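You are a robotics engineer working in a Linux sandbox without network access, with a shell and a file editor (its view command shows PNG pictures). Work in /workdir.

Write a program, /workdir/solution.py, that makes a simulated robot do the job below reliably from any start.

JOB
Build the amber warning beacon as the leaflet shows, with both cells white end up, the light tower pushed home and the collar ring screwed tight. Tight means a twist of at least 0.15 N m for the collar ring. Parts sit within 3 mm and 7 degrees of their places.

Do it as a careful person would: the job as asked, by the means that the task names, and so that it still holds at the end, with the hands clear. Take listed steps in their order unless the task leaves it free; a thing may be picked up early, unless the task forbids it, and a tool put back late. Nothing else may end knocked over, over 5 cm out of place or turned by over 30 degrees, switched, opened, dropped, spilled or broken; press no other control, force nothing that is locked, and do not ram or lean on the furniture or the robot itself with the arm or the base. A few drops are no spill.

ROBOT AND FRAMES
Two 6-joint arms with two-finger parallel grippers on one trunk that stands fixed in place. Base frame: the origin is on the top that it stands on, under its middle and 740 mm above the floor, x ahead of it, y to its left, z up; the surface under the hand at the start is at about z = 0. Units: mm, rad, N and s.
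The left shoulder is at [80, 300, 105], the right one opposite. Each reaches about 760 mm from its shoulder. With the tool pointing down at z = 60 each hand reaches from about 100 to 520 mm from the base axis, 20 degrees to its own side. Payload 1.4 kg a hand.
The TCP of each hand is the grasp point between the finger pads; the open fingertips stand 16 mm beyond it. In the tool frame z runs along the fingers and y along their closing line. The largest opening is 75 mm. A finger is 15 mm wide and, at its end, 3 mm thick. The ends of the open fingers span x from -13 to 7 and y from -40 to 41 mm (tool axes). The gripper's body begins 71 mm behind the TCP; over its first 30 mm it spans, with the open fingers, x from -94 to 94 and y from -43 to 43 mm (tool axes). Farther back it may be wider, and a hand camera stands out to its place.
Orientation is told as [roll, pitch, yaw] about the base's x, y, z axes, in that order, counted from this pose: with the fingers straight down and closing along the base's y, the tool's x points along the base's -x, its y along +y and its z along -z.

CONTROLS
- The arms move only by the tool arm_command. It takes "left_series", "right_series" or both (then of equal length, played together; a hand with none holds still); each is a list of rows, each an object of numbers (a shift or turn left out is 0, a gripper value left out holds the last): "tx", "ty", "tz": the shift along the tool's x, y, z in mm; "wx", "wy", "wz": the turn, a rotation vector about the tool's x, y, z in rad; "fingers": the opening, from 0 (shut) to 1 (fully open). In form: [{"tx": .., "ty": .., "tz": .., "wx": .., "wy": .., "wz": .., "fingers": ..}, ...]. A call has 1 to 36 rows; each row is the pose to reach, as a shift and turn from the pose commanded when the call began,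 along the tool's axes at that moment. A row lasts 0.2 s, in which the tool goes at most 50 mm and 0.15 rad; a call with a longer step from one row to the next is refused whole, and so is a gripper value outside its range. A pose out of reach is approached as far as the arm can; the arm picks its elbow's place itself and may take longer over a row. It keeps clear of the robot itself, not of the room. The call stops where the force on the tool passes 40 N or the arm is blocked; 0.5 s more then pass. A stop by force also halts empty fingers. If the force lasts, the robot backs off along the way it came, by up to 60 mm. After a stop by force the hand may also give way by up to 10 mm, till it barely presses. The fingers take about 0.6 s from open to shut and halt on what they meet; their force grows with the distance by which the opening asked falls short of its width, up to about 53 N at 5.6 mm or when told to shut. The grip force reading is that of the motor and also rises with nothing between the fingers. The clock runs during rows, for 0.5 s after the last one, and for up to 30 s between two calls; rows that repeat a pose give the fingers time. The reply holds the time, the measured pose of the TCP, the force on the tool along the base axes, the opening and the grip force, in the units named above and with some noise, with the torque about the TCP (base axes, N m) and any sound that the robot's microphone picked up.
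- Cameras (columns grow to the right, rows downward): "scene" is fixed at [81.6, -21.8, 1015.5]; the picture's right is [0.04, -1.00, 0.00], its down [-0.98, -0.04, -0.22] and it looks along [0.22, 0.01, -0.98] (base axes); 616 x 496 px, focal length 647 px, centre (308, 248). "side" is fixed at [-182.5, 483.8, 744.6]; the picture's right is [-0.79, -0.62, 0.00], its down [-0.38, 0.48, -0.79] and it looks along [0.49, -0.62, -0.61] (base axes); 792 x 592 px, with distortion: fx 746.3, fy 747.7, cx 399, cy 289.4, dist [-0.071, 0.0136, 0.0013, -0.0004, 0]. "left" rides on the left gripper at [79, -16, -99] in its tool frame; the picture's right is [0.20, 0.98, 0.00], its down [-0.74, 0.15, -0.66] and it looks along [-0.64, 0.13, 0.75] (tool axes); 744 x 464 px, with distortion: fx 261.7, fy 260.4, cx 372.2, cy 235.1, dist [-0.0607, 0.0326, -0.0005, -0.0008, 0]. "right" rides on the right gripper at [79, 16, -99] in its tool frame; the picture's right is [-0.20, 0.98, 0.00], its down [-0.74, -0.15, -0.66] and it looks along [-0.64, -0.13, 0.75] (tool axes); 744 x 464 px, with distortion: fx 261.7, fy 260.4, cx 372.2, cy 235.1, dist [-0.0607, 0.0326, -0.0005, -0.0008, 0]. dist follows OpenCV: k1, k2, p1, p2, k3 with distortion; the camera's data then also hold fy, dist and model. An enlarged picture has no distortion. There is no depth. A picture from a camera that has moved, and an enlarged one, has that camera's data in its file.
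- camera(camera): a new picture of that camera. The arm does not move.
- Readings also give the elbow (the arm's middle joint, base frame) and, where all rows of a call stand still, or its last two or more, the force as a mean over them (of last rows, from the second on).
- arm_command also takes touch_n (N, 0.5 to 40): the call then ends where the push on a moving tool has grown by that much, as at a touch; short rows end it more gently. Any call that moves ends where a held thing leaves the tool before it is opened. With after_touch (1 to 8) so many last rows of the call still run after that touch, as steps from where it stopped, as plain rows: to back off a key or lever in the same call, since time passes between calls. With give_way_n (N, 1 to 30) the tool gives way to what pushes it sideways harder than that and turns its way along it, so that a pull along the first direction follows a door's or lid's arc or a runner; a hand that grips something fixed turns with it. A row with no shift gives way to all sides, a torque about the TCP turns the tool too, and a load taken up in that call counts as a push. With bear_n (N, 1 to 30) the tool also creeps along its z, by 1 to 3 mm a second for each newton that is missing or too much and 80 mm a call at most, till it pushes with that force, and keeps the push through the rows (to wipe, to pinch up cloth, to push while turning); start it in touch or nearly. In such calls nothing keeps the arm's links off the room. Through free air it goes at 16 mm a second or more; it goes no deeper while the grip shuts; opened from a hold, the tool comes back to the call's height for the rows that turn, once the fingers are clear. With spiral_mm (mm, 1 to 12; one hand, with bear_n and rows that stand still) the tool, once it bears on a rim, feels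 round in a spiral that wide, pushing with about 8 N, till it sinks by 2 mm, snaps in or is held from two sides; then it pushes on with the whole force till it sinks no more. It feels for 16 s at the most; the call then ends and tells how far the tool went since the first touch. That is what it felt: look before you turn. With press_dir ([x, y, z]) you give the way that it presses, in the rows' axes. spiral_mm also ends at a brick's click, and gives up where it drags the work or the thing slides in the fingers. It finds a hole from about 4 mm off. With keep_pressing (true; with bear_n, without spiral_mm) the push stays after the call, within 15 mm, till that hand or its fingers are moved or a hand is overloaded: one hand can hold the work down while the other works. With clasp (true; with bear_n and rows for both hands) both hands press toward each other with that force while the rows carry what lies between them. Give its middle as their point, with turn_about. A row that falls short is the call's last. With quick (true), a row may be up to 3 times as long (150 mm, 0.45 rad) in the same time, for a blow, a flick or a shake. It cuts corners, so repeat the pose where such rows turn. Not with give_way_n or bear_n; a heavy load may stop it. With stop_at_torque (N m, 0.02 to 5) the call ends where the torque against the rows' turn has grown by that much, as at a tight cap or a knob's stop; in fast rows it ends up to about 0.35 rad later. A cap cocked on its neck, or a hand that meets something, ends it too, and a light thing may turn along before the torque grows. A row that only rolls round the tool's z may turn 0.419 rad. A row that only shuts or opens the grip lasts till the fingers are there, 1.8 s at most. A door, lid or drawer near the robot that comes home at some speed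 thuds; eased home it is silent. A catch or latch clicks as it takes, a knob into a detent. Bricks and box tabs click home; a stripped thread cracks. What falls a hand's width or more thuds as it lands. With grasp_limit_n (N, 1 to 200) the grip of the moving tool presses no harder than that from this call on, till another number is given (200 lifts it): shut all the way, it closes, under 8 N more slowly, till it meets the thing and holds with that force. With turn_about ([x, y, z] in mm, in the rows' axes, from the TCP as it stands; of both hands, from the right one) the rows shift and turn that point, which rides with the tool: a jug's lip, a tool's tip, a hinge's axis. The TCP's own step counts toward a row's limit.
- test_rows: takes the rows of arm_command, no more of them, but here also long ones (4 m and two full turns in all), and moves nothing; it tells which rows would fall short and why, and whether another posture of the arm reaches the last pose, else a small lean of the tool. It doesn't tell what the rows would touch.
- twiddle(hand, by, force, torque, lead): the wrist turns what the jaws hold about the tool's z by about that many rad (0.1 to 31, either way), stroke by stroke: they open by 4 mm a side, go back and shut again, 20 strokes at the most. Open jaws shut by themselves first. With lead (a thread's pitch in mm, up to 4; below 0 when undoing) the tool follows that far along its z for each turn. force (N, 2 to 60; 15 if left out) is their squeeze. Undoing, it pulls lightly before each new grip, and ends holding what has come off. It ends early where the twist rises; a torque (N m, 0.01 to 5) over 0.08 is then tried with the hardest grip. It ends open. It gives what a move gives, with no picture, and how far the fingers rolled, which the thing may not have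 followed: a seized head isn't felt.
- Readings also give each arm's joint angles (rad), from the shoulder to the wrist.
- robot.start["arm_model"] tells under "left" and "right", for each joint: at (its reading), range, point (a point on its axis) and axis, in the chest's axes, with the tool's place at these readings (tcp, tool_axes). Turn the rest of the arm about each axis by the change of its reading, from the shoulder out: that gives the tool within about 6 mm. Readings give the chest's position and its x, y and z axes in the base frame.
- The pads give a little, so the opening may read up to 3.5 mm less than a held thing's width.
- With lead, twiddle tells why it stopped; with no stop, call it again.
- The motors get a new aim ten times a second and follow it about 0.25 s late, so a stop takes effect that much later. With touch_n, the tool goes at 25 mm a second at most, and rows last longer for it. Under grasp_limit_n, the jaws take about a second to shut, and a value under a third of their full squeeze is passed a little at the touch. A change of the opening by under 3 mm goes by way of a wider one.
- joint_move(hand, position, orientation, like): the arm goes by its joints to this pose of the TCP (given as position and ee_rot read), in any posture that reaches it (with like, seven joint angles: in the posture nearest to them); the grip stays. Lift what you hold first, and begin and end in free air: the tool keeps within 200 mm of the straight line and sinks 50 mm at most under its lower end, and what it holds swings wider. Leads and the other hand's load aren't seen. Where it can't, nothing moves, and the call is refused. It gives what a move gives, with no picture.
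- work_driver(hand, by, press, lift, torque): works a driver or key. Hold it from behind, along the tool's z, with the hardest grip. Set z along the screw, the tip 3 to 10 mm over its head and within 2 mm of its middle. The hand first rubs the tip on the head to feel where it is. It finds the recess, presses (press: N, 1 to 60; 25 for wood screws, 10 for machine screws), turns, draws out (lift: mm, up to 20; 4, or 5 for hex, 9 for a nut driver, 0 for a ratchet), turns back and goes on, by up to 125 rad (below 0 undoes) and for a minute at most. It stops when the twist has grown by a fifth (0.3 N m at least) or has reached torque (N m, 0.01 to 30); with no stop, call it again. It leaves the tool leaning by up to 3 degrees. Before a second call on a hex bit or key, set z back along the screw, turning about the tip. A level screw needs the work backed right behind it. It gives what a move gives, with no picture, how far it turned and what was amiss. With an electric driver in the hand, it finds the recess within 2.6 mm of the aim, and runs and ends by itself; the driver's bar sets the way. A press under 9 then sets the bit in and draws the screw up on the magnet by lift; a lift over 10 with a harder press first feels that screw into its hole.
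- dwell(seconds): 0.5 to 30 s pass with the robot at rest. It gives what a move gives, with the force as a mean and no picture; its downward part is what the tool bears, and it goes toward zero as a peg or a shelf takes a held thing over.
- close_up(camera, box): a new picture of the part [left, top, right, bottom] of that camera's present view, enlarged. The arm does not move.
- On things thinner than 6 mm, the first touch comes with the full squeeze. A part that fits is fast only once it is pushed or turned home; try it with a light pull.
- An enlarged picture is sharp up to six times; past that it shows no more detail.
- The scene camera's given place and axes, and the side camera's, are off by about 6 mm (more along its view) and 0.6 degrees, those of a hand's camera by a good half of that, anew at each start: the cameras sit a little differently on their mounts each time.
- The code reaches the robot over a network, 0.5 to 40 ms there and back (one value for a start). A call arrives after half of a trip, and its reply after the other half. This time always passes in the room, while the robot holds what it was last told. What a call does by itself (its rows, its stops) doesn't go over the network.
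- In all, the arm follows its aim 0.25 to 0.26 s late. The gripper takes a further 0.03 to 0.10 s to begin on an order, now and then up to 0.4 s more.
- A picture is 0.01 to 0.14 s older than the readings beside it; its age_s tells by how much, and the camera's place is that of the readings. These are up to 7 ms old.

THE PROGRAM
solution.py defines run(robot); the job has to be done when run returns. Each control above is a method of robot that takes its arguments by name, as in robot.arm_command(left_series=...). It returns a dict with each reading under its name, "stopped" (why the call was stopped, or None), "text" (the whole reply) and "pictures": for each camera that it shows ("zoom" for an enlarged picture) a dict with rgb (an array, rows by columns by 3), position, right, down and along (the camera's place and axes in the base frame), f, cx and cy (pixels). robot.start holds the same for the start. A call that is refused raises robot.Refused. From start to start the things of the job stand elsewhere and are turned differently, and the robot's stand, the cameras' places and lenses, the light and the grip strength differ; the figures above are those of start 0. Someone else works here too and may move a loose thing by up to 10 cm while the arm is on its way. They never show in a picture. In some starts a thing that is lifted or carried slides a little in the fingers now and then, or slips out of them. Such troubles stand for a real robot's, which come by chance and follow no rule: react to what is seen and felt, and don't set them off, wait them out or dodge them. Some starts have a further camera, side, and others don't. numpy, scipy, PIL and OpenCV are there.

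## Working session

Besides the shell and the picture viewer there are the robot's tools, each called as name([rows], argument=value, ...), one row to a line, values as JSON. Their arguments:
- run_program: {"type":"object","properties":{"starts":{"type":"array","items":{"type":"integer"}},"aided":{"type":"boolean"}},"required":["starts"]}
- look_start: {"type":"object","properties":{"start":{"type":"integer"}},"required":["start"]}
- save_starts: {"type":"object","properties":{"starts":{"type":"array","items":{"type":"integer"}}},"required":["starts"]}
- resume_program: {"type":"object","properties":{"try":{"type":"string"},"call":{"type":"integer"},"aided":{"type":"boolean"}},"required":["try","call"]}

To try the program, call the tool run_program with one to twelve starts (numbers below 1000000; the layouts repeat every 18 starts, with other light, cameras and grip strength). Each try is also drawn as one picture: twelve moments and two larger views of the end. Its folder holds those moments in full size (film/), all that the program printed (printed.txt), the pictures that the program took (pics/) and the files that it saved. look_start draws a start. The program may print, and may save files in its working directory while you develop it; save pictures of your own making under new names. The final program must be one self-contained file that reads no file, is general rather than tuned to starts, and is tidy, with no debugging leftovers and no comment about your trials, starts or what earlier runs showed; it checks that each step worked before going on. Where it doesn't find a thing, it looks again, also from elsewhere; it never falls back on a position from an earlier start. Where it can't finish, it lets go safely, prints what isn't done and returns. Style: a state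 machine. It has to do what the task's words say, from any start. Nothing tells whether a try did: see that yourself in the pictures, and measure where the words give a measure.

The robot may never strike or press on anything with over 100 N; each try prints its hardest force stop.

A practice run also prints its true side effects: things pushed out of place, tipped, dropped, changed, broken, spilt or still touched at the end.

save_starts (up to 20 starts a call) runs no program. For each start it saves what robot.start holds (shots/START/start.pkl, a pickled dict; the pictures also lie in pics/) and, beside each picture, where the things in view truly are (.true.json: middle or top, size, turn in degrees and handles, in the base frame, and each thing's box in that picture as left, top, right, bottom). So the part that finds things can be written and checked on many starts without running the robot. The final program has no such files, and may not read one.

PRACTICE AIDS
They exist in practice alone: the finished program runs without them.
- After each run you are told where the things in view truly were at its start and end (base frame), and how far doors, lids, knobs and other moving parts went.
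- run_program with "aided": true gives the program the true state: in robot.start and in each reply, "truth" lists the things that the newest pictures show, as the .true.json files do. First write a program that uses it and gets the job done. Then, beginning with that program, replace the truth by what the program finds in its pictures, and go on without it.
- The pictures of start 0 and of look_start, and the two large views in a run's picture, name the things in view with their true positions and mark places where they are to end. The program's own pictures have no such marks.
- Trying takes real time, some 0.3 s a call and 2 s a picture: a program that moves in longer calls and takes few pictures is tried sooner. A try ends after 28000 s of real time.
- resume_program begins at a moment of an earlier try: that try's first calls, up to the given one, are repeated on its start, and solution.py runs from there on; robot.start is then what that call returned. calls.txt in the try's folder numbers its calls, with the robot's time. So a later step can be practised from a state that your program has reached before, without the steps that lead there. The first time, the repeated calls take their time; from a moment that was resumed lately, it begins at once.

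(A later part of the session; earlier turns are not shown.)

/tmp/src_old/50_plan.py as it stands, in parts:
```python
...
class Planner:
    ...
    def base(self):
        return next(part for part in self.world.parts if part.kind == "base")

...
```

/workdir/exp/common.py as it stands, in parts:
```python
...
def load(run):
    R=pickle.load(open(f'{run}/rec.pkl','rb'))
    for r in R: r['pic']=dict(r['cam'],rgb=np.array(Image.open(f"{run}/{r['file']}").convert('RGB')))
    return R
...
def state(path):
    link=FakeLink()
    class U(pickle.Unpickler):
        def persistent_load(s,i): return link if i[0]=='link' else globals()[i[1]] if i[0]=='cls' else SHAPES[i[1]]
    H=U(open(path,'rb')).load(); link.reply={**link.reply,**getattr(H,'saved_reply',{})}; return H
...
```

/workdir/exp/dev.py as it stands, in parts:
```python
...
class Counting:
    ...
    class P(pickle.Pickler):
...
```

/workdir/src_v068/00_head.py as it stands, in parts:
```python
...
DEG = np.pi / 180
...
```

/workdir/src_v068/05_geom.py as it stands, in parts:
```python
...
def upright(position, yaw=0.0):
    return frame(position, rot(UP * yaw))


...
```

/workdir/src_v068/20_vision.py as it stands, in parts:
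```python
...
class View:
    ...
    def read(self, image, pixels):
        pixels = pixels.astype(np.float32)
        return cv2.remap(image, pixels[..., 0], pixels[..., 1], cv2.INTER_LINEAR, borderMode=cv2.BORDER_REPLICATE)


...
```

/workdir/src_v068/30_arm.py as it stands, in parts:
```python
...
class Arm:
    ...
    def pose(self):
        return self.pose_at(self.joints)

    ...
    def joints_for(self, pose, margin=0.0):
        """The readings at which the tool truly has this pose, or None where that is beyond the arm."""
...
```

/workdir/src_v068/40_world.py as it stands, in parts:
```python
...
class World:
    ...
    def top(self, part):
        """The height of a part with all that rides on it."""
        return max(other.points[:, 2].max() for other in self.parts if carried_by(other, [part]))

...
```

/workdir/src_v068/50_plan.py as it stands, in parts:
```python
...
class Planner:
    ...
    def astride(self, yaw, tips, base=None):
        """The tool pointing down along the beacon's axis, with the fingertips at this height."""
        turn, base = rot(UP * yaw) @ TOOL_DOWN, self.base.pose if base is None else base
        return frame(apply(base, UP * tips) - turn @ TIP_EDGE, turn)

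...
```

```bash
cd /workdir && cat src/50_plan.py
```

```text
# ---------------------------------------------------------------- choosing grasps and places

class Handling:
    """How a kind of part is taken and put in: its width, the height of the fingertips above its foot (`lying`: along
    it), how much wider the fingers open to take it and to leave it, and their force. On the way down it is lined up
    at the heights `stops` above its seat, could catch at the heights `rims`, and is let go at one of `releases`."""

    def __init__(self, width, tips, spare, clear, force, stops=(), rims=(), releases=(0,), lying=None):
        self.width, self.tips, self.spare, self.clear, self.force = width, tips, spare, clear, force
        self.stops, self.rims, self.releases, self.lying = stops, rims, releases, lying


HANDLING = {
    "base": Handling(54.6, 22.0, 20, 20, 25),
    "cell": Handling(15.0, 18.0, 16, 4.5, 20, (26, 18), (NECK_TOP - WELL_FLOOR,), (3, 7, 10), lying=19.5),
    "board": Handling(12.0, 4.6, 16, 5, 20, (20, 11), (POST_TIP - POST_SHOULDER,)),
    "tower": Handling(13.0, 14.0, 16, 5, 30, (22, 12.5), (BLADE_LENGTH,), (3,), lying=10.5),
    "seal": Handling(4.4, 1.3, 14, 3.2, 38, (64, 30), (), (22, 28)),
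    "lens": Handling(44.0, 22.0, 20, 12, 15, (62, 22, 7), (17.3, 3.3)),
    "collar": Handling(58.5, 8.0, 16, 13, 35, (72, 52, 38, 14), (46.8, 10), (1,)),
}
# A part that has fallen over, by its kind and its quarter turns: where along its axis it is taken, its width there,
# and between which tilts, in degrees, it is let go so that it comes to rest nearer to upright.
RIGHTING = {
    ("cell", 2): (13.0, 15.0, (88, 120)),
    ("board", 1): (0.6, 37.1, (0, 55)), ("board", 2): (0.6, 37.1, (55, 76)),
    ("lens", 1): (40.0, 43.2, (0, 14)), ("lens", 2): (40.0, 43.2, (92, 120)),
    ("collar", 1): (9.0, 58.5, (0, 35)), ("collar", 2): (9.0, 58.5, (86, 97)),
}
PINCH_WIDTH, PINCH_DEPTH, PINCH_LIFT, SLAB_SPOT = 49.7, 6.3, 20.0, np.array([80.0, 0, HOLDER_TOP])
TIP_EDGE, TIP_HALF = np.array([1.15, 0, FINGERTIP]), 5.85
YAWS, SKEWS, HOVER = np.arange(24) * 15 * DEG, np.array([0, -13, 13, -26, 26]) * DEG, 25.0


def pitched(yaw, pitch):
    return rot(UP * yaw) @ rot([0, pitch, 0]) @ TOOL_DOWN


def overturned(part):
    return (part.kind, part.quarters) in RIGHTING


class Grasp:
    """The pose of the tool in a part's frame, at the `approach` and (`local`) once the closing fingers have turned
    the part by `skew`. Grasps of one `family` lead to the same choice of poses at the seat."""

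    def __init__(self, part, tip, yaw, pitch, width, cost, family, skew=0.0):
        turn, to_part = pitched(yaw, pitch), inverse(part.level)
        tool = frame(tip + UP * TIP_HALF * abs(np.sin(pitch)) - turn @ TIP_EDGE, turn)
        self.local, self.approach = to_part @ tool, to_part @ upright(tip, skew) @ frame(-tip) @ tool
        self.width, self.family = width, family
        self.cost = cost + 12 * max(abs((part.pose @ self.local)[2, 1]) - 0.05, 0) + 5 * abs(skew)
        handling, self.span = HANDLING[part.kind], width + 26 * abs(skew)
        self.opening = min(self.span + (handling.clear if part.parent else handling.spare), FULL_OPENING)
        self.rise = max(part.points[:, 2].max() - tip[2], 0) + 14


def grasps(part, final=False):
    """The ways of taking a part as it is or, if `final`, for putting it on its seat. The seal ring is taken by its
    wall; round its boss there is no room for that, and it is pinched from outside."""
    handling, pose, skews = HANDLING[part.kind], part.level, [0.0] if part.parent else SKEWS
    if overturned(part):
        return righting_grasps(part)
    if part.quarters:
        footward = np.arctan2(-pose[1, 2], -pose[0, 2])
        tip = apply(pose, UP * handling.lying) * [1, 1, 0] + UP * max(pose[2, 3] - 5.0, 1.8)
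        return [Grasp(part, tip, footward + back * np.pi, pitch * DEG, handling.width,
                      abs(pitch - (35 if back else -35)) / 30 + 3 * back, (back, pitch), skew)
                for skew in skews for back in (0, 1) for pitch in (-35, -30, -24, -18, -12, -6, 0, 12, 24, 30, 35)]
    tip, pitches = pose[:3, 3] + UP * handling.tips, (0, -12, -24, -35, 15)
    if part.on_boss and not final:
        tip[2] = max(pose[2, 3] - PINCH_DEPTH, HOLDER_TOP + 1.3)
        return [Grasp(part, tip, yaw, pitch * DEG, PINCH_WIDTH, abs(pitch) / 25, (yaw, pitch))
                for yaw in YAWS for pitch in pitches]
    if part.kind == "seal":
        return [Grasp(part, apply(pose @ upright(0 * UP, yaw), [0, side * SEAL_WALL, handling.tips]),
                      yaw_of(pose) + yaw, pitch * DEG, handling.width, abs(pitch) / 15, (side, pitch))
                for yaw in YAWS for side in (-1, 1) for pitch in pitches]
    if part.kind in ("board", "tower"):
        widths = (12.0, 17.0) if part.kind == "board" else (13.0, 13.0)
        return [Grasp(part, tip, yaw_of(pose) + k * np.pi / 2, pitch * DEG, widths[k % 2], abs(pitch) / 25,
                      (k, pitch), skew) for skew in skews for k in range(4) for pitch in pitches]
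    return [Grasp(part, tip, yaw_of(pose) + yaw, pitch * DEG, handling.width, abs(pitch) / 25,
                  (yaw, pitch) if part.shape.period else pitch) for yaw in YAWS for pitch in pitches]


def righting_grasps(part):
    """The ways of taking an overturned part across its middle; the camera sees it best at a pitch above zero."""
    (along, width, _), pose, found = RIGHTING[part.kind, part.quarters], part.level, []
    yaws = YAWS if part.quarters == 2 else np.arctan2(pose[1, 2], pose[0, 2]) + np.array([0, np.pi])
    for yaw, pitch in itertools.product(yaws, np.array([-44, -36, -24, 0, 24, 32, 38, 44]) * DEG):
        tip = apply(pose, UP * along) + 5 * pitched(yaw, pitch)[:, 2] - UP * TIP_HALF * abs(np.sin(pitch))
        grasp = Grasp(part, tip, yaw, pitch, width, 1 - pitch, pitch if part.quarters == 2 else (yaw, pitch))
        if part.shape.distance(apply(grasp.local, hand_spheres(round(width + 1), "right")[:, :3])).min() > 0:
            found.append(grasp)
    return found


class Plan:
    """An arm takes a part by `grasp` and puts it at `seat` on the base, or else down at `spot` on the table."""

    def __init__(self, arm, grasp, seat=None, release=0.0, spot=None):
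        self.arm, self.grasp, self.seat, self.release, self.spot = arm, grasp, seat, release, spot


class Planner:
    """Chooses grasps and places. To take a part that is `cramped`, the hand may pass more closely by other things."""

    def __init__(self, world):
        self.world, self.arms, self.base, self.cramped = world, world.arms, world.base, set()

    def strain(self, arm, tool, opening, gap, load=None, skip=()):
        """How awkward a pose of the tool is; infinite where it is out of reach or nearer than `gap` to anything.
        Postures near those in which something went wrong count as more awkward."""
        q = arm.joints_for(tool, 3 * DEG)
        if q is None or lowest(self.world.hand(arm, q, opening)) < 1.2:
            return np.inf
        room = self.world.room(arm, q, opening, load, skip)
        if room < gap:
            return np.inf
        return (2 * max(0, 1 - arm.slack(q) / (20 * DEG)) ** 2 + 2 * max(0, 1 - room / (4 * gap)) ** 2
                + 0.15 * abs(q[5]) + 0.15 * abs(q[4])
                + sum(np.exp(-norm(q - failed) ** 2 / 0.1) for other, failed in self.world.shunned if other is arm))

    def pick_cost(self, arm, part, tool, grasp):
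        """The fingertips may come close to what the part rests on, be that the base or the holder."""
        gap, skip = 0.5 if part.parent else 1.0 if part in self.cramped else 3.0, [part]
        if part.kind == "seal" and (part.on_boss or self.strain(arm, tool, grasp.opening, 0.5, skip=skip) < np.inf):
            skip.append(self.world.holder)
        cost = grasp.cost + self.strain(arm, tool, grasp.opening, gap, skip=skip)
        if cost < np.inf:
            cost += 0.3 * self.strain(arm, shifted(tool, UP * grasp.rise), grasp.opening, 1.5 * gap, skip=skip)
            cost += self.screening(part, tool @ inverse(grasp.local), (tool @ arm.mount)[:3, 3])
        return cost

    def screening(self, part, pose, eye):
        """How much it counts that other things hide a part at this pose from an eye."""
        centre, shares = apply(pose, part.shape.cloud.mean(0)), np.linspace(0.3, 0.9, 12)
        line = eye + shares[:, None] * (centre - eye)
        gaps = [(other.shape.distance(apply(inverse(other.pose), line)) / shares).min()
                for other in self.world.around(part, centre) if not carried_by(part, [other, other.parent])
                and not carried_by(other, [part]) and (part.kind, other.kind) != ("seal", "holder")]
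        return float(np.clip(2 - min(gaps, default=np.inf) / 5, 0, 3))

    def seats(self, part):
        """Where a part may go, in the base's frame."""
        fitted = [other for other in self.world.parts if other.fitted]
        if part.kind == "cell":
            taken = [other.local[0, 3] for other in fitted if other.kind == "cell"]
            places = [(x, 0, WELL_FLOOR) for x in (-WELL_X, WELL_X) if all(abs(x - other) > 5 for other in taken)]
        else:
            places = [(0, 0, SEAT_HEIGHTS[part.kind])]
        return [upright(place, yaw) for place in places for yaw in ((0, np.pi) if part.shape.period else YAWS)]

    def best_seat(self, arm, part, local, width, enough=0.0, gap=1.0):
        """The cost, seat and height of release that suit a part held with the tool at `local`."""
        handling, best = HANDLING[part.kind], (np.inf, None, None)
        opening = min(width + handling.clear, FULL_OPENING)
        for seat, (rank, release) in itertools.product(self.seats(part), enumerate(handling.releases)):
            tool = self.base.pose @ seat @ local
            cost = 0.5 * rank
            if cost < best[0]:
                cost += self.strain(arm, shifted(tool, UP * release), opening, gap, skip=[part])
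            if cost < best[0]:
                cost += 0.3 * self.strain(arm, shifted(tool, UP * handling.stops[0]), opening, 2 * gap, skip=[part])
            if cost < best[0]:
                best = cost, seat, release
            if best[0] < enough:
                break
        return best

    def picks(self, part):
        """The best way of taking a part for each arm and family of grasps, as (cost, arm, grasp), best first."""
        best = {}
        for arm, grasp in itertools.product(self.arms, grasps(part)):
            cost = self.pick_cost(arm, part, part.pose @ grasp.approach, grasp) + arm.handicap
            if cost < best.get((arm, grasp.family), [np.inf])[0]:
                best[arm, grasp.family] = cost, arm, grasp
        return sorted(best.values(), key=first)

    def direct(self, part):
        """The best plan that takes a part from where it is to its seat, if there is one."""
        best = np.inf, None
        for cost, arm, grasp in self.picks(part):
            if cost < best[0]:
                more, seat, release = self.best_seat(arm, part, grasp.local, grasp.width)
                if cost + more < best[0]:
                    best = cost + more, Plan(arm, grasp, seat, release)
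        return best

    def spots(self, part, ideal, room=20.0):
        """Places on the table with this much room round a part, those nearest to `ideal` first."""
        reach = np.linalg.norm(part.points[:, :2] - part.pose[:2, 3], axis=1).max()
        places = np.array([(x, y, 2.0) for x in range(130, 421, 15) for y in range(-480, 121, 15)], float)
        for thing in self.world.fixtures + self.world.obstacles + self.world.parts:
            if not carried_by(thing, [part]):
                places = places[thing.shape.distance(apply(inverse(thing.pose), places)) > reach + thing.margin + room]
        return places[np.argsort(np.linalg.norm(places[:, :2] - ideal[:2], axis=1))] * [1, 1, 0]

    def moved(self, part, place, turn):
        """The pose of a part when it is turned and set down at another place on the table."""
        pose = frame(place, rot(UP * turn) @ part.level[:3, :3])
        return shifted(pose, -UP * apply(pose, part.shape.cloud)[:, 2].min())

    def finals(self, part, within=0.0):
        """The grasps by which a part can be seated, as (cost, arm, grasp): the best, and all within so much of it."""
        options = [(grasp.cost + arm.handicap, arm, grasp)
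                   for arm, grasp in itertools.product(self.arms, grasps(part, final=True))]
        seat_costs, found, best = {}, [], np.inf
        for cost, arm, grasp in sorted(options, key=first):
            if cost > best + within:
                break
            if (arm, grasp.family) not in seat_costs:
                seat_costs[arm, grasp.family] = self.best_seat(arm, part, grasp.local, grasp.width, enough=0.5)[0]
            found.append((cost + seat_costs[arm, grasp.family], arm, grasp))
            best = min(best, found[-1][0])
        return sorted((item for item in found if item[0] < min(best + within + 1e-6, np.inf)), key=first)

    def carry(self, part, picks, pose, limit):
        """The best of these picks by which a part can also be set down at `pose`, as a plan."""
        costs = [(cost + self.pick_cost(arm, part, pose @ grasp.local, grasp) - grasp.cost, arm, grasp)
                 for cost, arm, grasp in picks]
        cost, arm, grasp = min(costs, key=first, default=(np.inf, None, None))
        return Plan(arm, grasp, spot=pose) if cost < np.inf and cost < picks[0][0] + limit else None

    def staged(self, part):
        """A plan that sets a part down where and how it can be taken straight to its seat, if there is one."""
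        finals, picks = self.finals(part, 0.3), self.picks(part)[:4]
        finals = finals[::max(1, len(finals) // 6)]
        for limit in (0.8, 2.0, 6.0) if finals and picks else ():
            ideal = finals[0][1].before(part.pose[:3, 3], 310)
            for place, turn in itertools.product(self.spots(part, ideal)[:120:4], sorted(wrapped(YAWS), key=abs)):
                pose = self.moved(part, place, turn)
                if any(self.pick_cost(arm, part, pose @ grasp.local, grasp) < grasp.cost + limit
                       for _, arm, grasp in finals):
                    plan = self.carry(part, picks, pose, limit)
                    if plan:
                        return plan
        return None

    def clearing(self, part):
        """The nearest loose part that can be moved away from this one, with the plan for it; None if there is none."""
        loose = [other for other in self.world.around(part, part.middle)
                 if other.kind in SEAT_HEIGHTS and not (other.parent or other.lost or other.on_boss)]
        for other in sorted(loose, key=lambda other: norm(other.middle - part.middle)):
            picks = self.picks(other)[:4]
            for limit, (_, arm, _) in itertools.product((1.0, 4.0), picks[:1]):
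                for place in self.spots(other, arm.before(other.middle, 300), 30)[:300:3]:
                    if min(norm(place - thing.middle) for thing in (part, self.base)) > 130:
                        pose = self.moved(other, place, arm.bearing(place) - arm.bearing(other.middle))
                        plan = self.carry(other, picks, pose, limit)
                        if plan:
                            return other, plan
        return None

    def righting(self, part):
        """A plan that swings an overturned part toward upright and lets it go as close to the table as the hand
        can be. Failing that, one that lays it down with its foot toward the front, where this is easier."""
        picks, (least, most), options = self.picks(part), RIGHTING[part.kind, part.quarters][2], []
        for (cost, arm, grasp), pitch in itertools.product(picks, np.arange(-76, 77, 2) * DEG):
            tool, hand = frame(rotation=pitched(0, pitch)), hand_spheres(round(grasp.opening), arm.side)
            pose = tool @ inverse(grasp.local)
            foot, tilt = apply(pose, part.shape.cloud)[:, 2].min(), tilt_of(pose) / DEG
            drop = max(foot + 4 - lowest(np.c_[apply(tool, hand[:, :3]), hand[:, 3]]), 0)
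            if least <= tilt <= most:
                options.append((cost + drop / 8 + (tilt - least) / 10, arm, grasp, shifted(pose, UP * (drop - foot))))
        places = {arm: self.spots(part, arm.before(part.middle, 320), 45)[:100:5] for arm in self.arms}
        for _, arm, grasp, posture in sorted(options, key=first)[:40]:
            for place, yaw in itertools.product(places[arm], YAWS):
                spot = posed(part.shape, posture, place, yaw)
                if all(self.strain(arm, shifted(spot, UP * height) @ grasp.local, grasp.opening, 8, skip=[part]) < 1.2
                       for height in (0, HOVER)):
                    return Plan(arm, grasp, spot=spot)
        arm, footward = self.arms[0], np.arctan2(-part.pose[1, 2], -part.pose[0, 2])
        for off, place in itertools.product((0, 0.7, -0.7, 1.4, -1.4), places[arm]):
            plan = self.carry(part, picks, self.moved(part, place, arm.bearing(place) + off - footward), 6.0)
            if plan:
                return plan
        return None

    def unseating(self, part):
        """A plan that takes the seal ring from its boss straight across to the holder's slab, or else to the table."""
        holder, picks = self.world.holder, self.picks(part)[:30]
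        slab = [] if holder.lost else [apply(holder.pose, SLAB_SPOT)]
        for limit, place in itertools.product((2.5, 6.0), slab + list(self.spots(part, part.middle)[:40:4])):
            shift = place + UP * (PINCH_DEPTH + 2.7) - part.pose[:3, 3]
            way = [share * shift * [1, 1, 0] + UP * PINCH_LIFT for share in (0.25, 0.5, 0.75, 1)] + [shift]
            for cost, arm, grasp in picks:
                tools = (shifted(part.pose @ grasp.local, step) for step in way)
                if all(cost + self.strain(arm, tool, grasp.opening, 3, skip=[part, holder]) < picks[0][0] + limit
                       for tool in tools):
                    return Plan(arm, grasp, spot=shifted(part.pose, shift))
        return None

    def aside(self, arm, part):
        """A free place at which the held part can be laid down, or else be let go as it is, close to the table."""
        spots = self.spots(part, arm.before(part.middle, 300))[:160:8]
        as_held, opening = shifted(part.pose, -UP * part.points[:, 2].min()), min(arm.opening + 12, FULL_OPENING)
        postures = [posture for posture in POSTURES[part.kind] if posture[2, 3] < 10] + [as_held]
        for posture, drop, place, yaw in itertools.product(postures, (0, 4, 10), spots, YAWS):
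            spot = shifted(posed(part.shape, posture, place, yaw), UP * drop)
            if all(self.strain(arm, shifted(spot, UP * height) @ inverse(part.local), opening, 3, skip=[part]) < 2
                   for height in (0, HOVER)):
                return spot
        raise Setback(f"no place to lay the {part.kind} down")

    def astride(self, yaw, tips, base=None):
        """The tool pointing down along the beacon's axis, with the fingertips at this height."""
        turn, base = rot(UP * yaw) @ TOOL_DOWN, self.base.pose if base is None else base
        return frame(apply(base, UP * tips) - turn @ TIP_EDGE, turn)

    def outward(self, arm):
        return arm.bearing(self.base.middle)

    def free_yaws(self, arm):
        """The longest run of yaws, in clockwise order, through which the hand can turn astride the beacon."""
        def is_free(yaw):
            return self.strain(arm, self.astride(yaw, 45), 72, 8, skip=[self.base]) < np.inf

        runs = itertools.groupby(self.outward(arm) + np.arange(120, -121, -6) * DEG, is_free)
        return max((list(run) for free, run in runs if free), key=len, default=[])

    def stroke(self, arm):
        yaws = self.free_yaws(arm)
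        if len(yaws) < 12:
            raise Setback("no room to turn the hand about the beacon")
        return yaws

    def hemmed_in(self, part):
        """Whether there is no easy way to take a part."""
        return all(self.pick_cost(arm, part, part.pose @ grasp.approach, grasp) > grasp.cost + 2.5
                   for arm, grasp in itertools.product(self.arms, grasps(part)))

    def site_cost(self, pose, parts, limit=np.inf):
        """How awkward it is to fit these parts with the base at this pose. Near the trunk the arm has little room."""
        base, mark = self.base, self.base.mark
        base.mark = Landmark(pose, NUDGED)
        strokes = len(self.free_yaws(self.arms[0]))
        total = 4 * max(0, 1 - strokes / 34) + max(0, 260 - norm(pose[:2, 3])) / 60 if strokes > 15 else np.inf
        for part in sorted(parts, key=lambda part: not part.quarters):
            if total < limit:
                total += min(map(first, self.finals(part)), default=np.inf) + 8 * self.hemmed_in(part)
        base.mark = mark
        return total

    def site(self, parts):
        """A plan that sets the base where these parts are easier to fit; None if it stands well enough."""
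        base, picks = self.base, self.picks(self.base)
        best = self.site_cost(base.pose, parts) - 1.2, None
        if not picks or best[0] < 0.4 * len(parts) - 1.2:
            return None
        arm, here, period = self.arms[0], base.middle, self.world.figure(base).period
        places = [here, *self.spots(base, arm.before(here, 285))[:240:6]]
        for place, side, flip in itertools.product(places, (-30 * DEG, 30 * DEG), np.arange(0, period - 1, np.pi)):
            turn = wrapped(arm.bearing(place) + side + flip - yaw_of(base.pose), period)
            pose, effort = self.moved(base, place, turn), norm(place - here) / 300
            cost = effort + self.site_cost(pose, parts, best[0] - effort)
            plan = self.carry(base, picks[:12], pose, 2.0) if cost < best[0] else None
            if plan:
                best = cost, plan
        return best[1]

    def viewpoints(self, arm, part, yaws=(0, -0.7, 0.7, -1.4, 1.4)):
        """Poses of the tool from which the hand's camera sees a part well, the best first."""
        target = part.middle + UP * self.world.top(part)
        for gap, yaw, pitch in itertools.product((40, 60, 85), yaws, (0, -18, -35, -50)):
            turn = pitched(arm.bearing(target) + yaw, pitch * DEG)
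            tool = frame(target - turn @ [12, 0, FINGERTIP + gap], turn)
            if self.strain(arm, tool, FULL_OPENING, 12) < 3:
                yield tool
```

```bash
cd /workdir && cat exp/common.py | head -50; cat exp/dry.py; sed -n 400,520p src/60_skills.py; grep -n "BEACON\|LENS_HEIGHT\|TOWER_HEIGHT\|SEAT_HEIGHTS =" src/*.py | head
```

```text
import sys,os,glob,pickle,json,time
from PIL import Image
for f in sorted(glob.glob('/workdir/src/[0-8]*.py')): exec(compile(open(f).read(),f,'exec'))
Part.disturbed=False; Planner.cramped=set()
np.set_printoptions(precision=2,suppress=True,linewidth=200)
def load(run):
    R=pickle.load(open(f'{run}/rec.pkl','rb'))
    for r in R: r['pic']=dict(r['cam'],rgb=np.array(Image.open(f"{run}/{r['file']}").convert('RGB')))
    return R
def draw(view,items,gamma=0.7,text=None):
    im=(255*(view.rgb/255)**gamma).astype(np.uint8).copy()
    for shape,pose in items:
        t=Trace(view,shape,pose)
        if not len(t.chosen): continue
        sc=view.scale(pose[:3,3]); g,s=find_edges(view,t,max(.3*sc,2))
        for p,gg,ss in zip(t.pixels,g,s):
            ok=abs(gg)<max(.22*sc,1.2) and ss>.12
            cv2.circle(im,tuple(int(round(v*16)) for v in p),18,(0,255,0) if ok else (255,0,255),-1,cv2.LINE_AA,4)
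    if text: cv2.putText(im,text,(4,im.shape[0]-8),0,.5,(255,255,0),1,cv2.LINE_AA)
    return im
def sheet(ims,out,cols=2,w=None):
    if w: ims=[cv2.resize(i,(w,int(i.shape[0]*w/i.shape[1])),interpolation=cv2.INTER_AREA) for i in ims]
    H=max(i.shape[0] for i in ims);W=max(i.shape[1] for i in ims); M=np.zeros((H*((len(ims)+cols-1)//cols),W*cols,3),np.uint8)
    for k,i in enumerate(ims): M[k//cols*H:k//cols*H+i.shape[0],k%cols*W:k%cols*W+i.shape[1]]=i
    Image.fromarray(M).save(out)
class FakeLink:
    def __init__(s,start=0): s.reply=pickle.load(open(f'/workdir/shots/{start}/start.pkl','rb'))
def state(path):
    link=FakeLink()
    class U(pickle.Unpickler):
        def persistent_load(s,i): return link if i[0]=='link' else globals()[i[1]] if i[0]=='cls' else SHAPES[i[1]]
    H=U(open(path,'rb')).load(); link.reply={**link.reply,**getattr(H,'saved_reply',{})}; return H
def ps(p): return '%s yaw %.1f tilt %.1f'%(p[:3,3].round(1),yaw_of(p)/DEG,tilt_of(p)/DEG)
def get(H,kind): return next(p for p in H.world.parts if p.kind==kind)
def recs(run):
    R=pickle.load(open(f'/workdir/runs/{run}/rec.pkl','rb')); J={}
    files=sorted(glob.glob(f'/workdir/runs/{run}/pics/*_zoom.json'),key=lambda f:int(os.path.basename(f).split('_')[0])); ds=[json.load(open(f)) for f in files]; i=0
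    for r in R:
        for j in range(i,len(ds)):
            if abs(ds[j]['f']-r['focal'][0])<.06 and abs(ds[j]['cx']-.5-r['centre'][0])<.06 and abs(ds[j]['cy']-.5-r['centre'][1])<.06: r['file']=files[j][:-5]+'.png'; r['data']=ds[j]; i=j+1; break
    return [r for r in R if 'file' in r]
def view_of(r,skip=()):
    v=View(dict(r['data'],rgb=np.array(Image.open(r['file']).convert('RGB'))),r['camera']); v.screens=[(Shape([],[Fingers(r['opening'],1.2)]),r['tool'])]; return v
# planning-only dry run: python exp/dry.py layouts seeds [nudge]
exec(open('/workdir/exp/sv.py').read())
import traceback
NAMES['parts holder']='holder'
if not os.path.exists('exp/errors.pkl'):
    E=[]
    for r in sorted(glob.glob('runs/03[35]_start*')):
        f=sorted(glob.glob(r+'/state_*.pkl'),key=lambda s:int(s.split('_')[-1][:-4]))
        E.append(state(f[min(6,len(f)-1)]).world.arms[0].errors)
    pickle.dump(E,open('exp/errors.pkl','wb'))
ERR=pickle.load(open('exp/errors.pkl','rb'))
class Bot:
    Refused=ValueError
    def __init__(s,k): s.start=pickle.load(open(f'/workdir/shots/{k}/start.pkl','rb'))
def set_pose(arm,T):
    R=T[:3,:3]@TOOL_DOWN; from scipy.spatial.transform import Rotation as Ro
    arm.link.reply={**arm.link.reply,arm.side+'_position':list(T[:3,3]),arm.side+'_ee_rot':list(Ro.from_matrix(R).as_euler('xyz'))}; arm.command=arm.reading
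ST=dict(rows=0)
def play(self,path,fingers=None,adapt=True,**o):
    set_pose(self,self.chain(path[-1])[0]); ST['rows']+=len(path)
    if fingers is not None: self.link.reply[self.side+'_width']=float(fingers)
Arm.play=play
Arm.find_fingers=lambda s: s.mount_fixes.append(np.zeros(6))
Arm.straining=lambda s,q,*a: q
def look(self,arm,*parts,astray=0):
    for p in parts: p.margin=0.0
    return [p.pose for p in parts]
Hands.look=look
def close(self,arm,width=49.7,force=0): self.link.reply[arm.side+'_width']=(ST.pop('w',None) or width)-0.5
pick0=Hands.pick
def pick(self,arm,part,grasp): ST['w']=grasp.width; pick0(self,arm,part,grasp)
Hands.pick=pick
Hands.close=Hands.pinch=close
Hands.press_home=lambda *a: True
def turn(self,yaws,press):
    tips=self.arm.pose[2,3]-FINGERTIP
    path=[self.arm.joints_for(self.planner.astride(y,tips,self.axis)) for y in yaws]
    if any(q is None for q in path): self.leave(); raise Setback('turn unreachable')
    self.arm.play(path); return 0.15+(0.4 if self.turned>6*np.pi else 0)
Screwing.turn=turn
def height(self):
    self.collar.local=self.collar.seat=frame(UP*max(41.5-self.turned/np.pi*1.08,35)); return self.collar.local[2,3]
Screwing.height=height
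def one(k,seed,nudge):
    rng=np.random.default_rng(seed*100+k); J=Job(Bot(k)); W=J.world; ev=[]; ST['rows']=0
    if seed: W.arms[0].errors=ERR[rng.integers(len(ERR))].copy()
    V=views(k)
    def locate():
        keep=J.hands.link.reply
        for o in V:
            if o['tag'] in('scene','side'):
                J.hands.link.reply={**keep,**o['reply']}; v=View(o['pic']); J.survey.chart.enter(v); J.survey.views.append(v)
        J.hands.link.reply=keep; set_pose(W.arms[0],W.arms[0].chain(W.arms[0].lookout(50,260))[0])
        free=list(W.parts)
        for kind,c,t in truth(k):
            p=next((p for p in free if p.kind==kind),None)
            if p is None or (kind=='holder' and norm(c[:2]-next(c2 for k2,c2,_ in truth(k) if k2=='seal')[:2])>60): continue
            free.remove(p); yaw=t['yaw']*DEG
            if kind=='holder':
                s=next(c2 for k2,c2,_ in truth(k) if k2=='seal'); p.rest(upright(s*[1,1,0],np.arctan2(*(c-s)[1::-1])),ROUGH); continue
            p.rest(posed(p.shape,POSTURES[kind][1 if kind=='cell' and t['tilt']>45 else 0],c*[1,1,0],yaw),ROUGH)
        if W.holder.lost:
            s=W.part('seal').middle; pts=np.array([(x,y,0.) for x in range(30,110,8) for y in range(-30,31,10)])
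            best=max(np.arange(0,360,3)*DEG,key=lambda a:(~J.survey.chart.bare&J.survey.chart.seen)[cells_at(apply(upright(s,a),pts))].sum())
            W.holder.rest(upright(s,best),ROUGH)
        J.survey.fence()
        if nudge:
            p=W.parts[[0,1,2,3,4,6,7][rng.integers(7)]]; S=J.planner.spots(p,p.middle); S=S[np.linalg.norm(S-p.middle,axis=1)<100]
            if len(S): s=S[rng.integers(len(S))]; p.rest(J.planner.moved(p,s,rng.uniform(-3,3)),ROUGH); ev.append('nudge:'+p.kind)
    J.survey.locate=locate; J.survey.find_holder=lambda s: None
    co=J.carry_out
    def carry_out(plan,part):
        r=co(plan,part)
        if r and (plan.spot is not None or part.kind=='tower' or plan.arm.side=='left' or isinstance(plan.grasp.family,tuple) and part.kind=='cell'):
            f=plan.grasp.family; ev.append('%s%s%s%s'%('L:'*(plan.arm.side=='left'),part.kind,f if part.kind in('tower','cell') else '','' if plan.spot is None else '>%d,%d'%tuple(plan.spot[:2,3])))
        return r
    J.carry_out=carry_out
    import io,contextlib
    buf=io.StringIO(); t0=time.process_time()
    try:
        with contextlib.redirect_stdout(buf): J.run()
    except Exception: buf.write(traceback.format_exc()[-700:])
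    out=collections.Counter(buf.getvalue().strip().split('\n'))
    print(k,seed,'cpu %d'%(time.process_time()-t0),'base %d,%d,%d'%(*J.base.pose[:2,3],yaw_of(J.base.pose)/DEG),' '.join(ev).replace(', ',','),'|',*['%s x%d;'%x for x in out.items() if x[0]!='The beacon is built.'],flush=True)
    return J
if __name__=='__main__':
    for seed in eval(sys.argv[2]):
        for k in eval(sys.argv[1]): one(k,seed,len(sys.argv)>3)
        for index in (max(len(yaws) // 2 - 7, 0), min(len(yaws) // 2 + 8, len(yaws) - 1)):
            self.straddle(arm, yaws[index], 41, 70)
            arm.stay(1, 0, grasp_limit_n=8)
            self.release(arm, 20)
            self.unsettle()
        arm.rise(34)


# ---------------------------------------------------------------- screwing the collar

FREE_PRESS, HARD_PRESS = 8.0, 21.0
SNUG, JAMMED, TIGHT, AMPLE = 0.09, 0.2, 0.24, 0.34
COLLAR_HOME = 35.0


class Screwing:
    """Turns the collar stroke by stroke. The hand presses down so that the mat holds the base, and the twist is
    told by how far the soft wrist trails its aim, less what it trails while the collar runs free."""

    def __init__(self, hands, arm):
        self.hands, self.arm, self.planner = hands, arm, hands.planner
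        self.collar, self.base = hands.world.part("collar"), hands.base
        self.free_lags, self.turned, self.axis = [], 0.0, None

    def height(self):
        """Measures the collar; gives the height of its foot on the base."""
        base, collar = self.hands.must_see(self.arm, self.base, self.collar)
        self.collar.local = self.collar.seat = frame(UP * (inverse(base) @ collar)[2, 3])
        return self.collar.local[2, 3]

    def take(self, yaw):
        self.axis = self.hands.straddle(self.arm, yaw, self.collar.local[2, 3] + HANDLING["collar"].tips, 71)
        self.hands.close(self.arm, HANDLING["collar"].width, NO_LIMIT)
        if abs(self.arm.opening - HANDLING["collar"].width) > 4:
            self.leave()
            raise Setback("the fingers did not close on the collar")

    def leave(self):
        """Takes the press and the twist off, and lets go."""
        arm = self.arm
        yaw, tips = yaw_of(arm.pose @ frame(rotation=TOOL_DOWN)), arm.pose[2, 3] - FINGERTIP - self.axis[2, 3]
        q = arm.joints_for(self.planner.astride(yaw, tips + 1, self.axis))
        arm.play([arm.joints if q is None else q] * 2, adapt=False)
        self.hands.release(arm, 13.5)
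        self.hands.unsettle()

    def turn(self, yaws, press):
        """Turns through these yaws; gives the twist in N m by which the wrist then trails, clockwise."""
        arm, tips = self.arm, self.arm.pose[2, 3] - FINGERTIP - self.axis[2, 3] - 0.3
        path = [arm.joints_for(self.planner.astride(yaw, tips, self.axis)) for yaw in yaws]
        aims = [arm.straining(q, press, self.axis[:3, 3]) for q in path if q is not None]
        if len(aims) < len(path) or arm.play(aims, adapt=False):
            self.leave()
            raise Setback("the hand was stopped while it turned the collar")
        return STIFFNESS[5] * (arm.solve(arm.command, strict=False)[5] - arm.joints[5])

    def twist(self, lag):
        return lag - (np.median(self.free_lags) if len(self.free_lags) > 3 else 0.15)

    def run_down(self):
        """One stroke; tells whether the collar has begun to bind."""
        yaws, binds = self.planner.stroke(self.arm), False
        self.take(yaws[0])
        for piece in np.array_split(yaws[1:], round(len(yaws) / 6)):
            lag = self.turn(piece, FREE_PRESS if self.turned > np.pi else FREE_PRESS / 2)
            self.turned += len(piece) * 6 * DEG
            binds = self.twist(lag) > (SNUG if self.collar.local[2, 3] < COLLAR_HOME + 1.8 else JAMMED)
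            if binds:
                break
            self.free_lags.append(lag)
        self.leave()
        return binds

    def back_off(self):
        """Undoes the collar until it has dropped back to the start of the thread."""
        while self.turned > -np.pi / 2:
            yaws = self.planner.stroke(self.arm)[::-1]
            self.take(yaws[0])
            for piece in np.array_split(yaws[1:], 3):
                self.turn(piece, FREE_PRESS)
            self.leave()
            self.turned -= abs(yaws[-1] - yaws[0])
        self.turned = 0.0

    def tighten(self):
        """Turns on in small steps under a hard press; gives the twist that the collar has taken."""
        yaws, twists = self.planner.stroke(self.arm), [0.0]
        start = yaws[max(len(yaws) // 2 - 5, 0)]
        self.take(start)
        for press in np.linspace(0, HARD_PRESS, 4)[1:]:
            self.turn([start] * 2, press)
        for yaw in np.arange(start, max(start - 64 * DEG, yaws[-1]), -4 * DEG)[1:]:
            twists.append(self.twist(self.turn([yaw] * 2, HARD_PRESS)))
            if min(twists[-2:]) > AMPLE or sum(twist > TIGHT for twist in twists) > 4:
                break
        self.turn([yaw_of(self.arm.pose @ frame(rotation=TOOL_DOWN))] * 2, HARD_PRESS / 2)
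        self.leave()
        return float(np.mean(twists[-2:]))
src/12_parts.py:6:SOCKET_TOP, TOWER_HALF, TOWER_HEIGHT, BLADE_LENGTH = 11.6, 6.3, 23.6, 8.1
src/12_parts.py:8:SEAT_HEIGHTS = {"cell": WELL_FLOOR, "board": 66.0, "tower": 66.0 + SOCKET_TOP,
src/12_parts.py:51:    body = (-TOWER_HALF, -TOWER_HALF, 0), (TOWER_HALF, TOWER_HALF, TOWER_HEIGHT)
src/60_skills.py:39:    middle = apply(pose, UP * TOWER_HEIGHT / 2)
```

```bash
cd /workdir && cat > exp/t1.py <<'E'
exec(open('exp/common.py').read())
J=state('runs/068_start234/state_319.pkl'); P=J.planner; arm=J.world.arms[0]
print('top',J.world.top(J.base), J.base.pose[:3,3], 'errors',(arm.errors).round(3))
import pickle
ERR=pickle.load(open('exp/errors.pkl','rb'))
for e in [arm.errors.copy(), 0*arm.errors]+ERR[:8]:
    arm.errors=e; out=[]
    for tips in (109,115,125):
        ok=[r for r in range(150,480,5) if arm.joints_for(P.astride(0.5,tips,upright(np.array([60+r*np.cos(.5),-300+r*np.sin(.5),0]))),3*DEG) is not None]
        ok0=[r for r in range(150,480,5) if arm.joints_for(P.astride(0.5,tips,upright(np.array([60+r*np.cos(.5),-300+r*np.sin(.5),0])))) is not None]
        out.append((tips,min(ok),max(ok),max(ok0)))
    print(out)
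E
python exp/t1.py; grep -n "def joints_for" -A14 src/30_arm.py; grep -n "def travel" -A28 src/40_world.py; grep -n "def top" -A6 src/40_world.py; grep -h "look base" runs/06[258]_start*/log.txt | tail -0; for d in runs/0{46,58,62,65,68}_start*; do grep "look base" $d/log.txt | tail -1 | sed 's/.*-> \[ *//; s/\].*//' | awk -v d=$d '{printf "%s:%d ", substr(d,15), sqrt(($1-60)^2+($2+300)^2)}'; done
```

```text
top 101.19999999999999 [ 419.   -101.54    0.  ] errors [-0.    0.02  0.01  0.04 -0.02  0.07  7.3   2.17 -1.1  -0.   -0.02 -0.   -0.98 -0.03  0.36 -0.    0.    0.  ]
[(109, 150, 375, 390), (115, 150, 365, 380), (125, 150, 345, 365)]
[(109, 150, 365, 380), (115, 150, 355, 375), (125, 150, 335, 360)]
[(109, 150, 380, 395), (115, 150, 370, 385), (125, 150, 350, 370)]
[(109, 150, 360, 375), (115, 150, 350, 370), (125, 150, 330, 355)]
[(109, 150, 335, 355), (115, 150, 325, 345), (125, 150, 300, 330)]
[(109, 150, 355, 375), (115, 150, 345, 365), (125, 150, 325, 350)]
[(109, 150, 375, 395), (115, 150, 365, 385), (125, 150, 345, 370)]
[(109, 150, 350, 370), (115, 150, 340, 360), (125, 150, 320, 345)]
[(109, 150, 360, 380), (115, 150, 350, 370), (125, 150, 330, 355)]
[(109, 150, 375, 390), (115, 150, 365, 385), (125, 150, 345, 370)]
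168:    def joints_for(self, pose, margin=0.0):
169-        """The readings at which the tool truly has this pose, or None where that is beyond the arm."""
170-        foot, tool = self.corrections()
171-        true = self.solve(inverse(foot) @ pose @ inverse(tool))
172-        if true is None:
173-            return None
174-        q = true - self.errors[:6]
175-        return q if min(self.slack(q), self.slack(true)) >= margin else None
176-
177-    def slack(self, q):
178-        return min((q - self.limits[:, 0]).min(), (self.limits[:, 1] - q).min())
179-
180-    def error_jacobian(self, q, point):
181-        """How a point that rides with the tool is shifted and turned by each of the arm's errors."""
182-        pose, axes, points = self.chain(q + self.errors[:6])
173:    def travel(self, arm, goal, fingers=None):
174-        """Takes an arm to a pose, or to joint angles. A goal that it does not get to is shunned for a while."""
175-        q = goal if goal.ndim == 1 else arm.joints_for(goal)
176-        if q is None:
177-            raise Setback(f"a pose is out of the {arm.side} arm's reach")
178-        for other in self.arms:
179-            if other is not arm and np.abs(other.joints - other.idle).max() > 0.1:
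180-                self.travel(other, other.idle)
181-        try:
182-            waypoints = self.route(arm, q, fingers or 0)
183-            kept = [b for a, b in zip([arm.joints] + waypoints, waypoints) if np.abs(b - a).max() > 1e-6]
184-            arm.sweep(kept or [q], fingers)
185-        except Setback:
186-            self.shunned += [(arm, q)] * 3
187-            raise
188-
189-    def park(self):
190-        """Lets each arm wait as far to its own side as there is room for."""
191-        for arm, side in zip(self.arms[::-1], (1, -1)):
192-            postures = [arm.lookout(side * swing, 170) for swing in (30, 22, 15, 8)]
193-            idle = next((q for q in postures if self.room(arm, q, FULL_OPENING) > 15), arm.idle)
194-            if arm.side == "left":
195-                self.travel(arm, idle)
196-            arm.idle, self.parked[arm] = idle, arm.outline(idle)
197-
198-
199-def middle_of(shape, pose):
200-    """The point on the table under the middle of a thing."""
201-    return apply(pose, UP * (shape.cloud[:, 2].min() + shape.cloud[:, 2].max()) / 2) * [1, 1, 0]
96:    def top(self, part):
97-        """The height of a part with all that rides on it."""
98-        return max(other.points[:, 2].max() for other in self.parts if carried_by(other, [part]))
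99-
100-    def hand(self, arm, q, opening, load=None):
101-        """The hand at these joint angles as spheres, with what it carries: a (shape, pose in the tool frame)."""
102-        rows = hand_spheres(round(opening), arm.side)
170:306 171:239 172:195 173:324 174:274 175:273 176:291 177:252 178:273 179:229 180:399 181:249 182:236 183:287 184:242 185:263 186:244 187:229 188:185 189:299 190:204 191:317 192:261 193:237 194:278 195:233 196:269 197:240 198:303 199:285 200:247 201:283 202:246 203:276 204:307 205:222 206:273 207:309 208:182 209:301 210:240 211:249 212:291 213:257 214:261 215:236 216:291 217:264 218:248 219:284 220:238 221:317 222:261 223:272 224:290 226:202 227:310 232:207 234:406 235:268 
```

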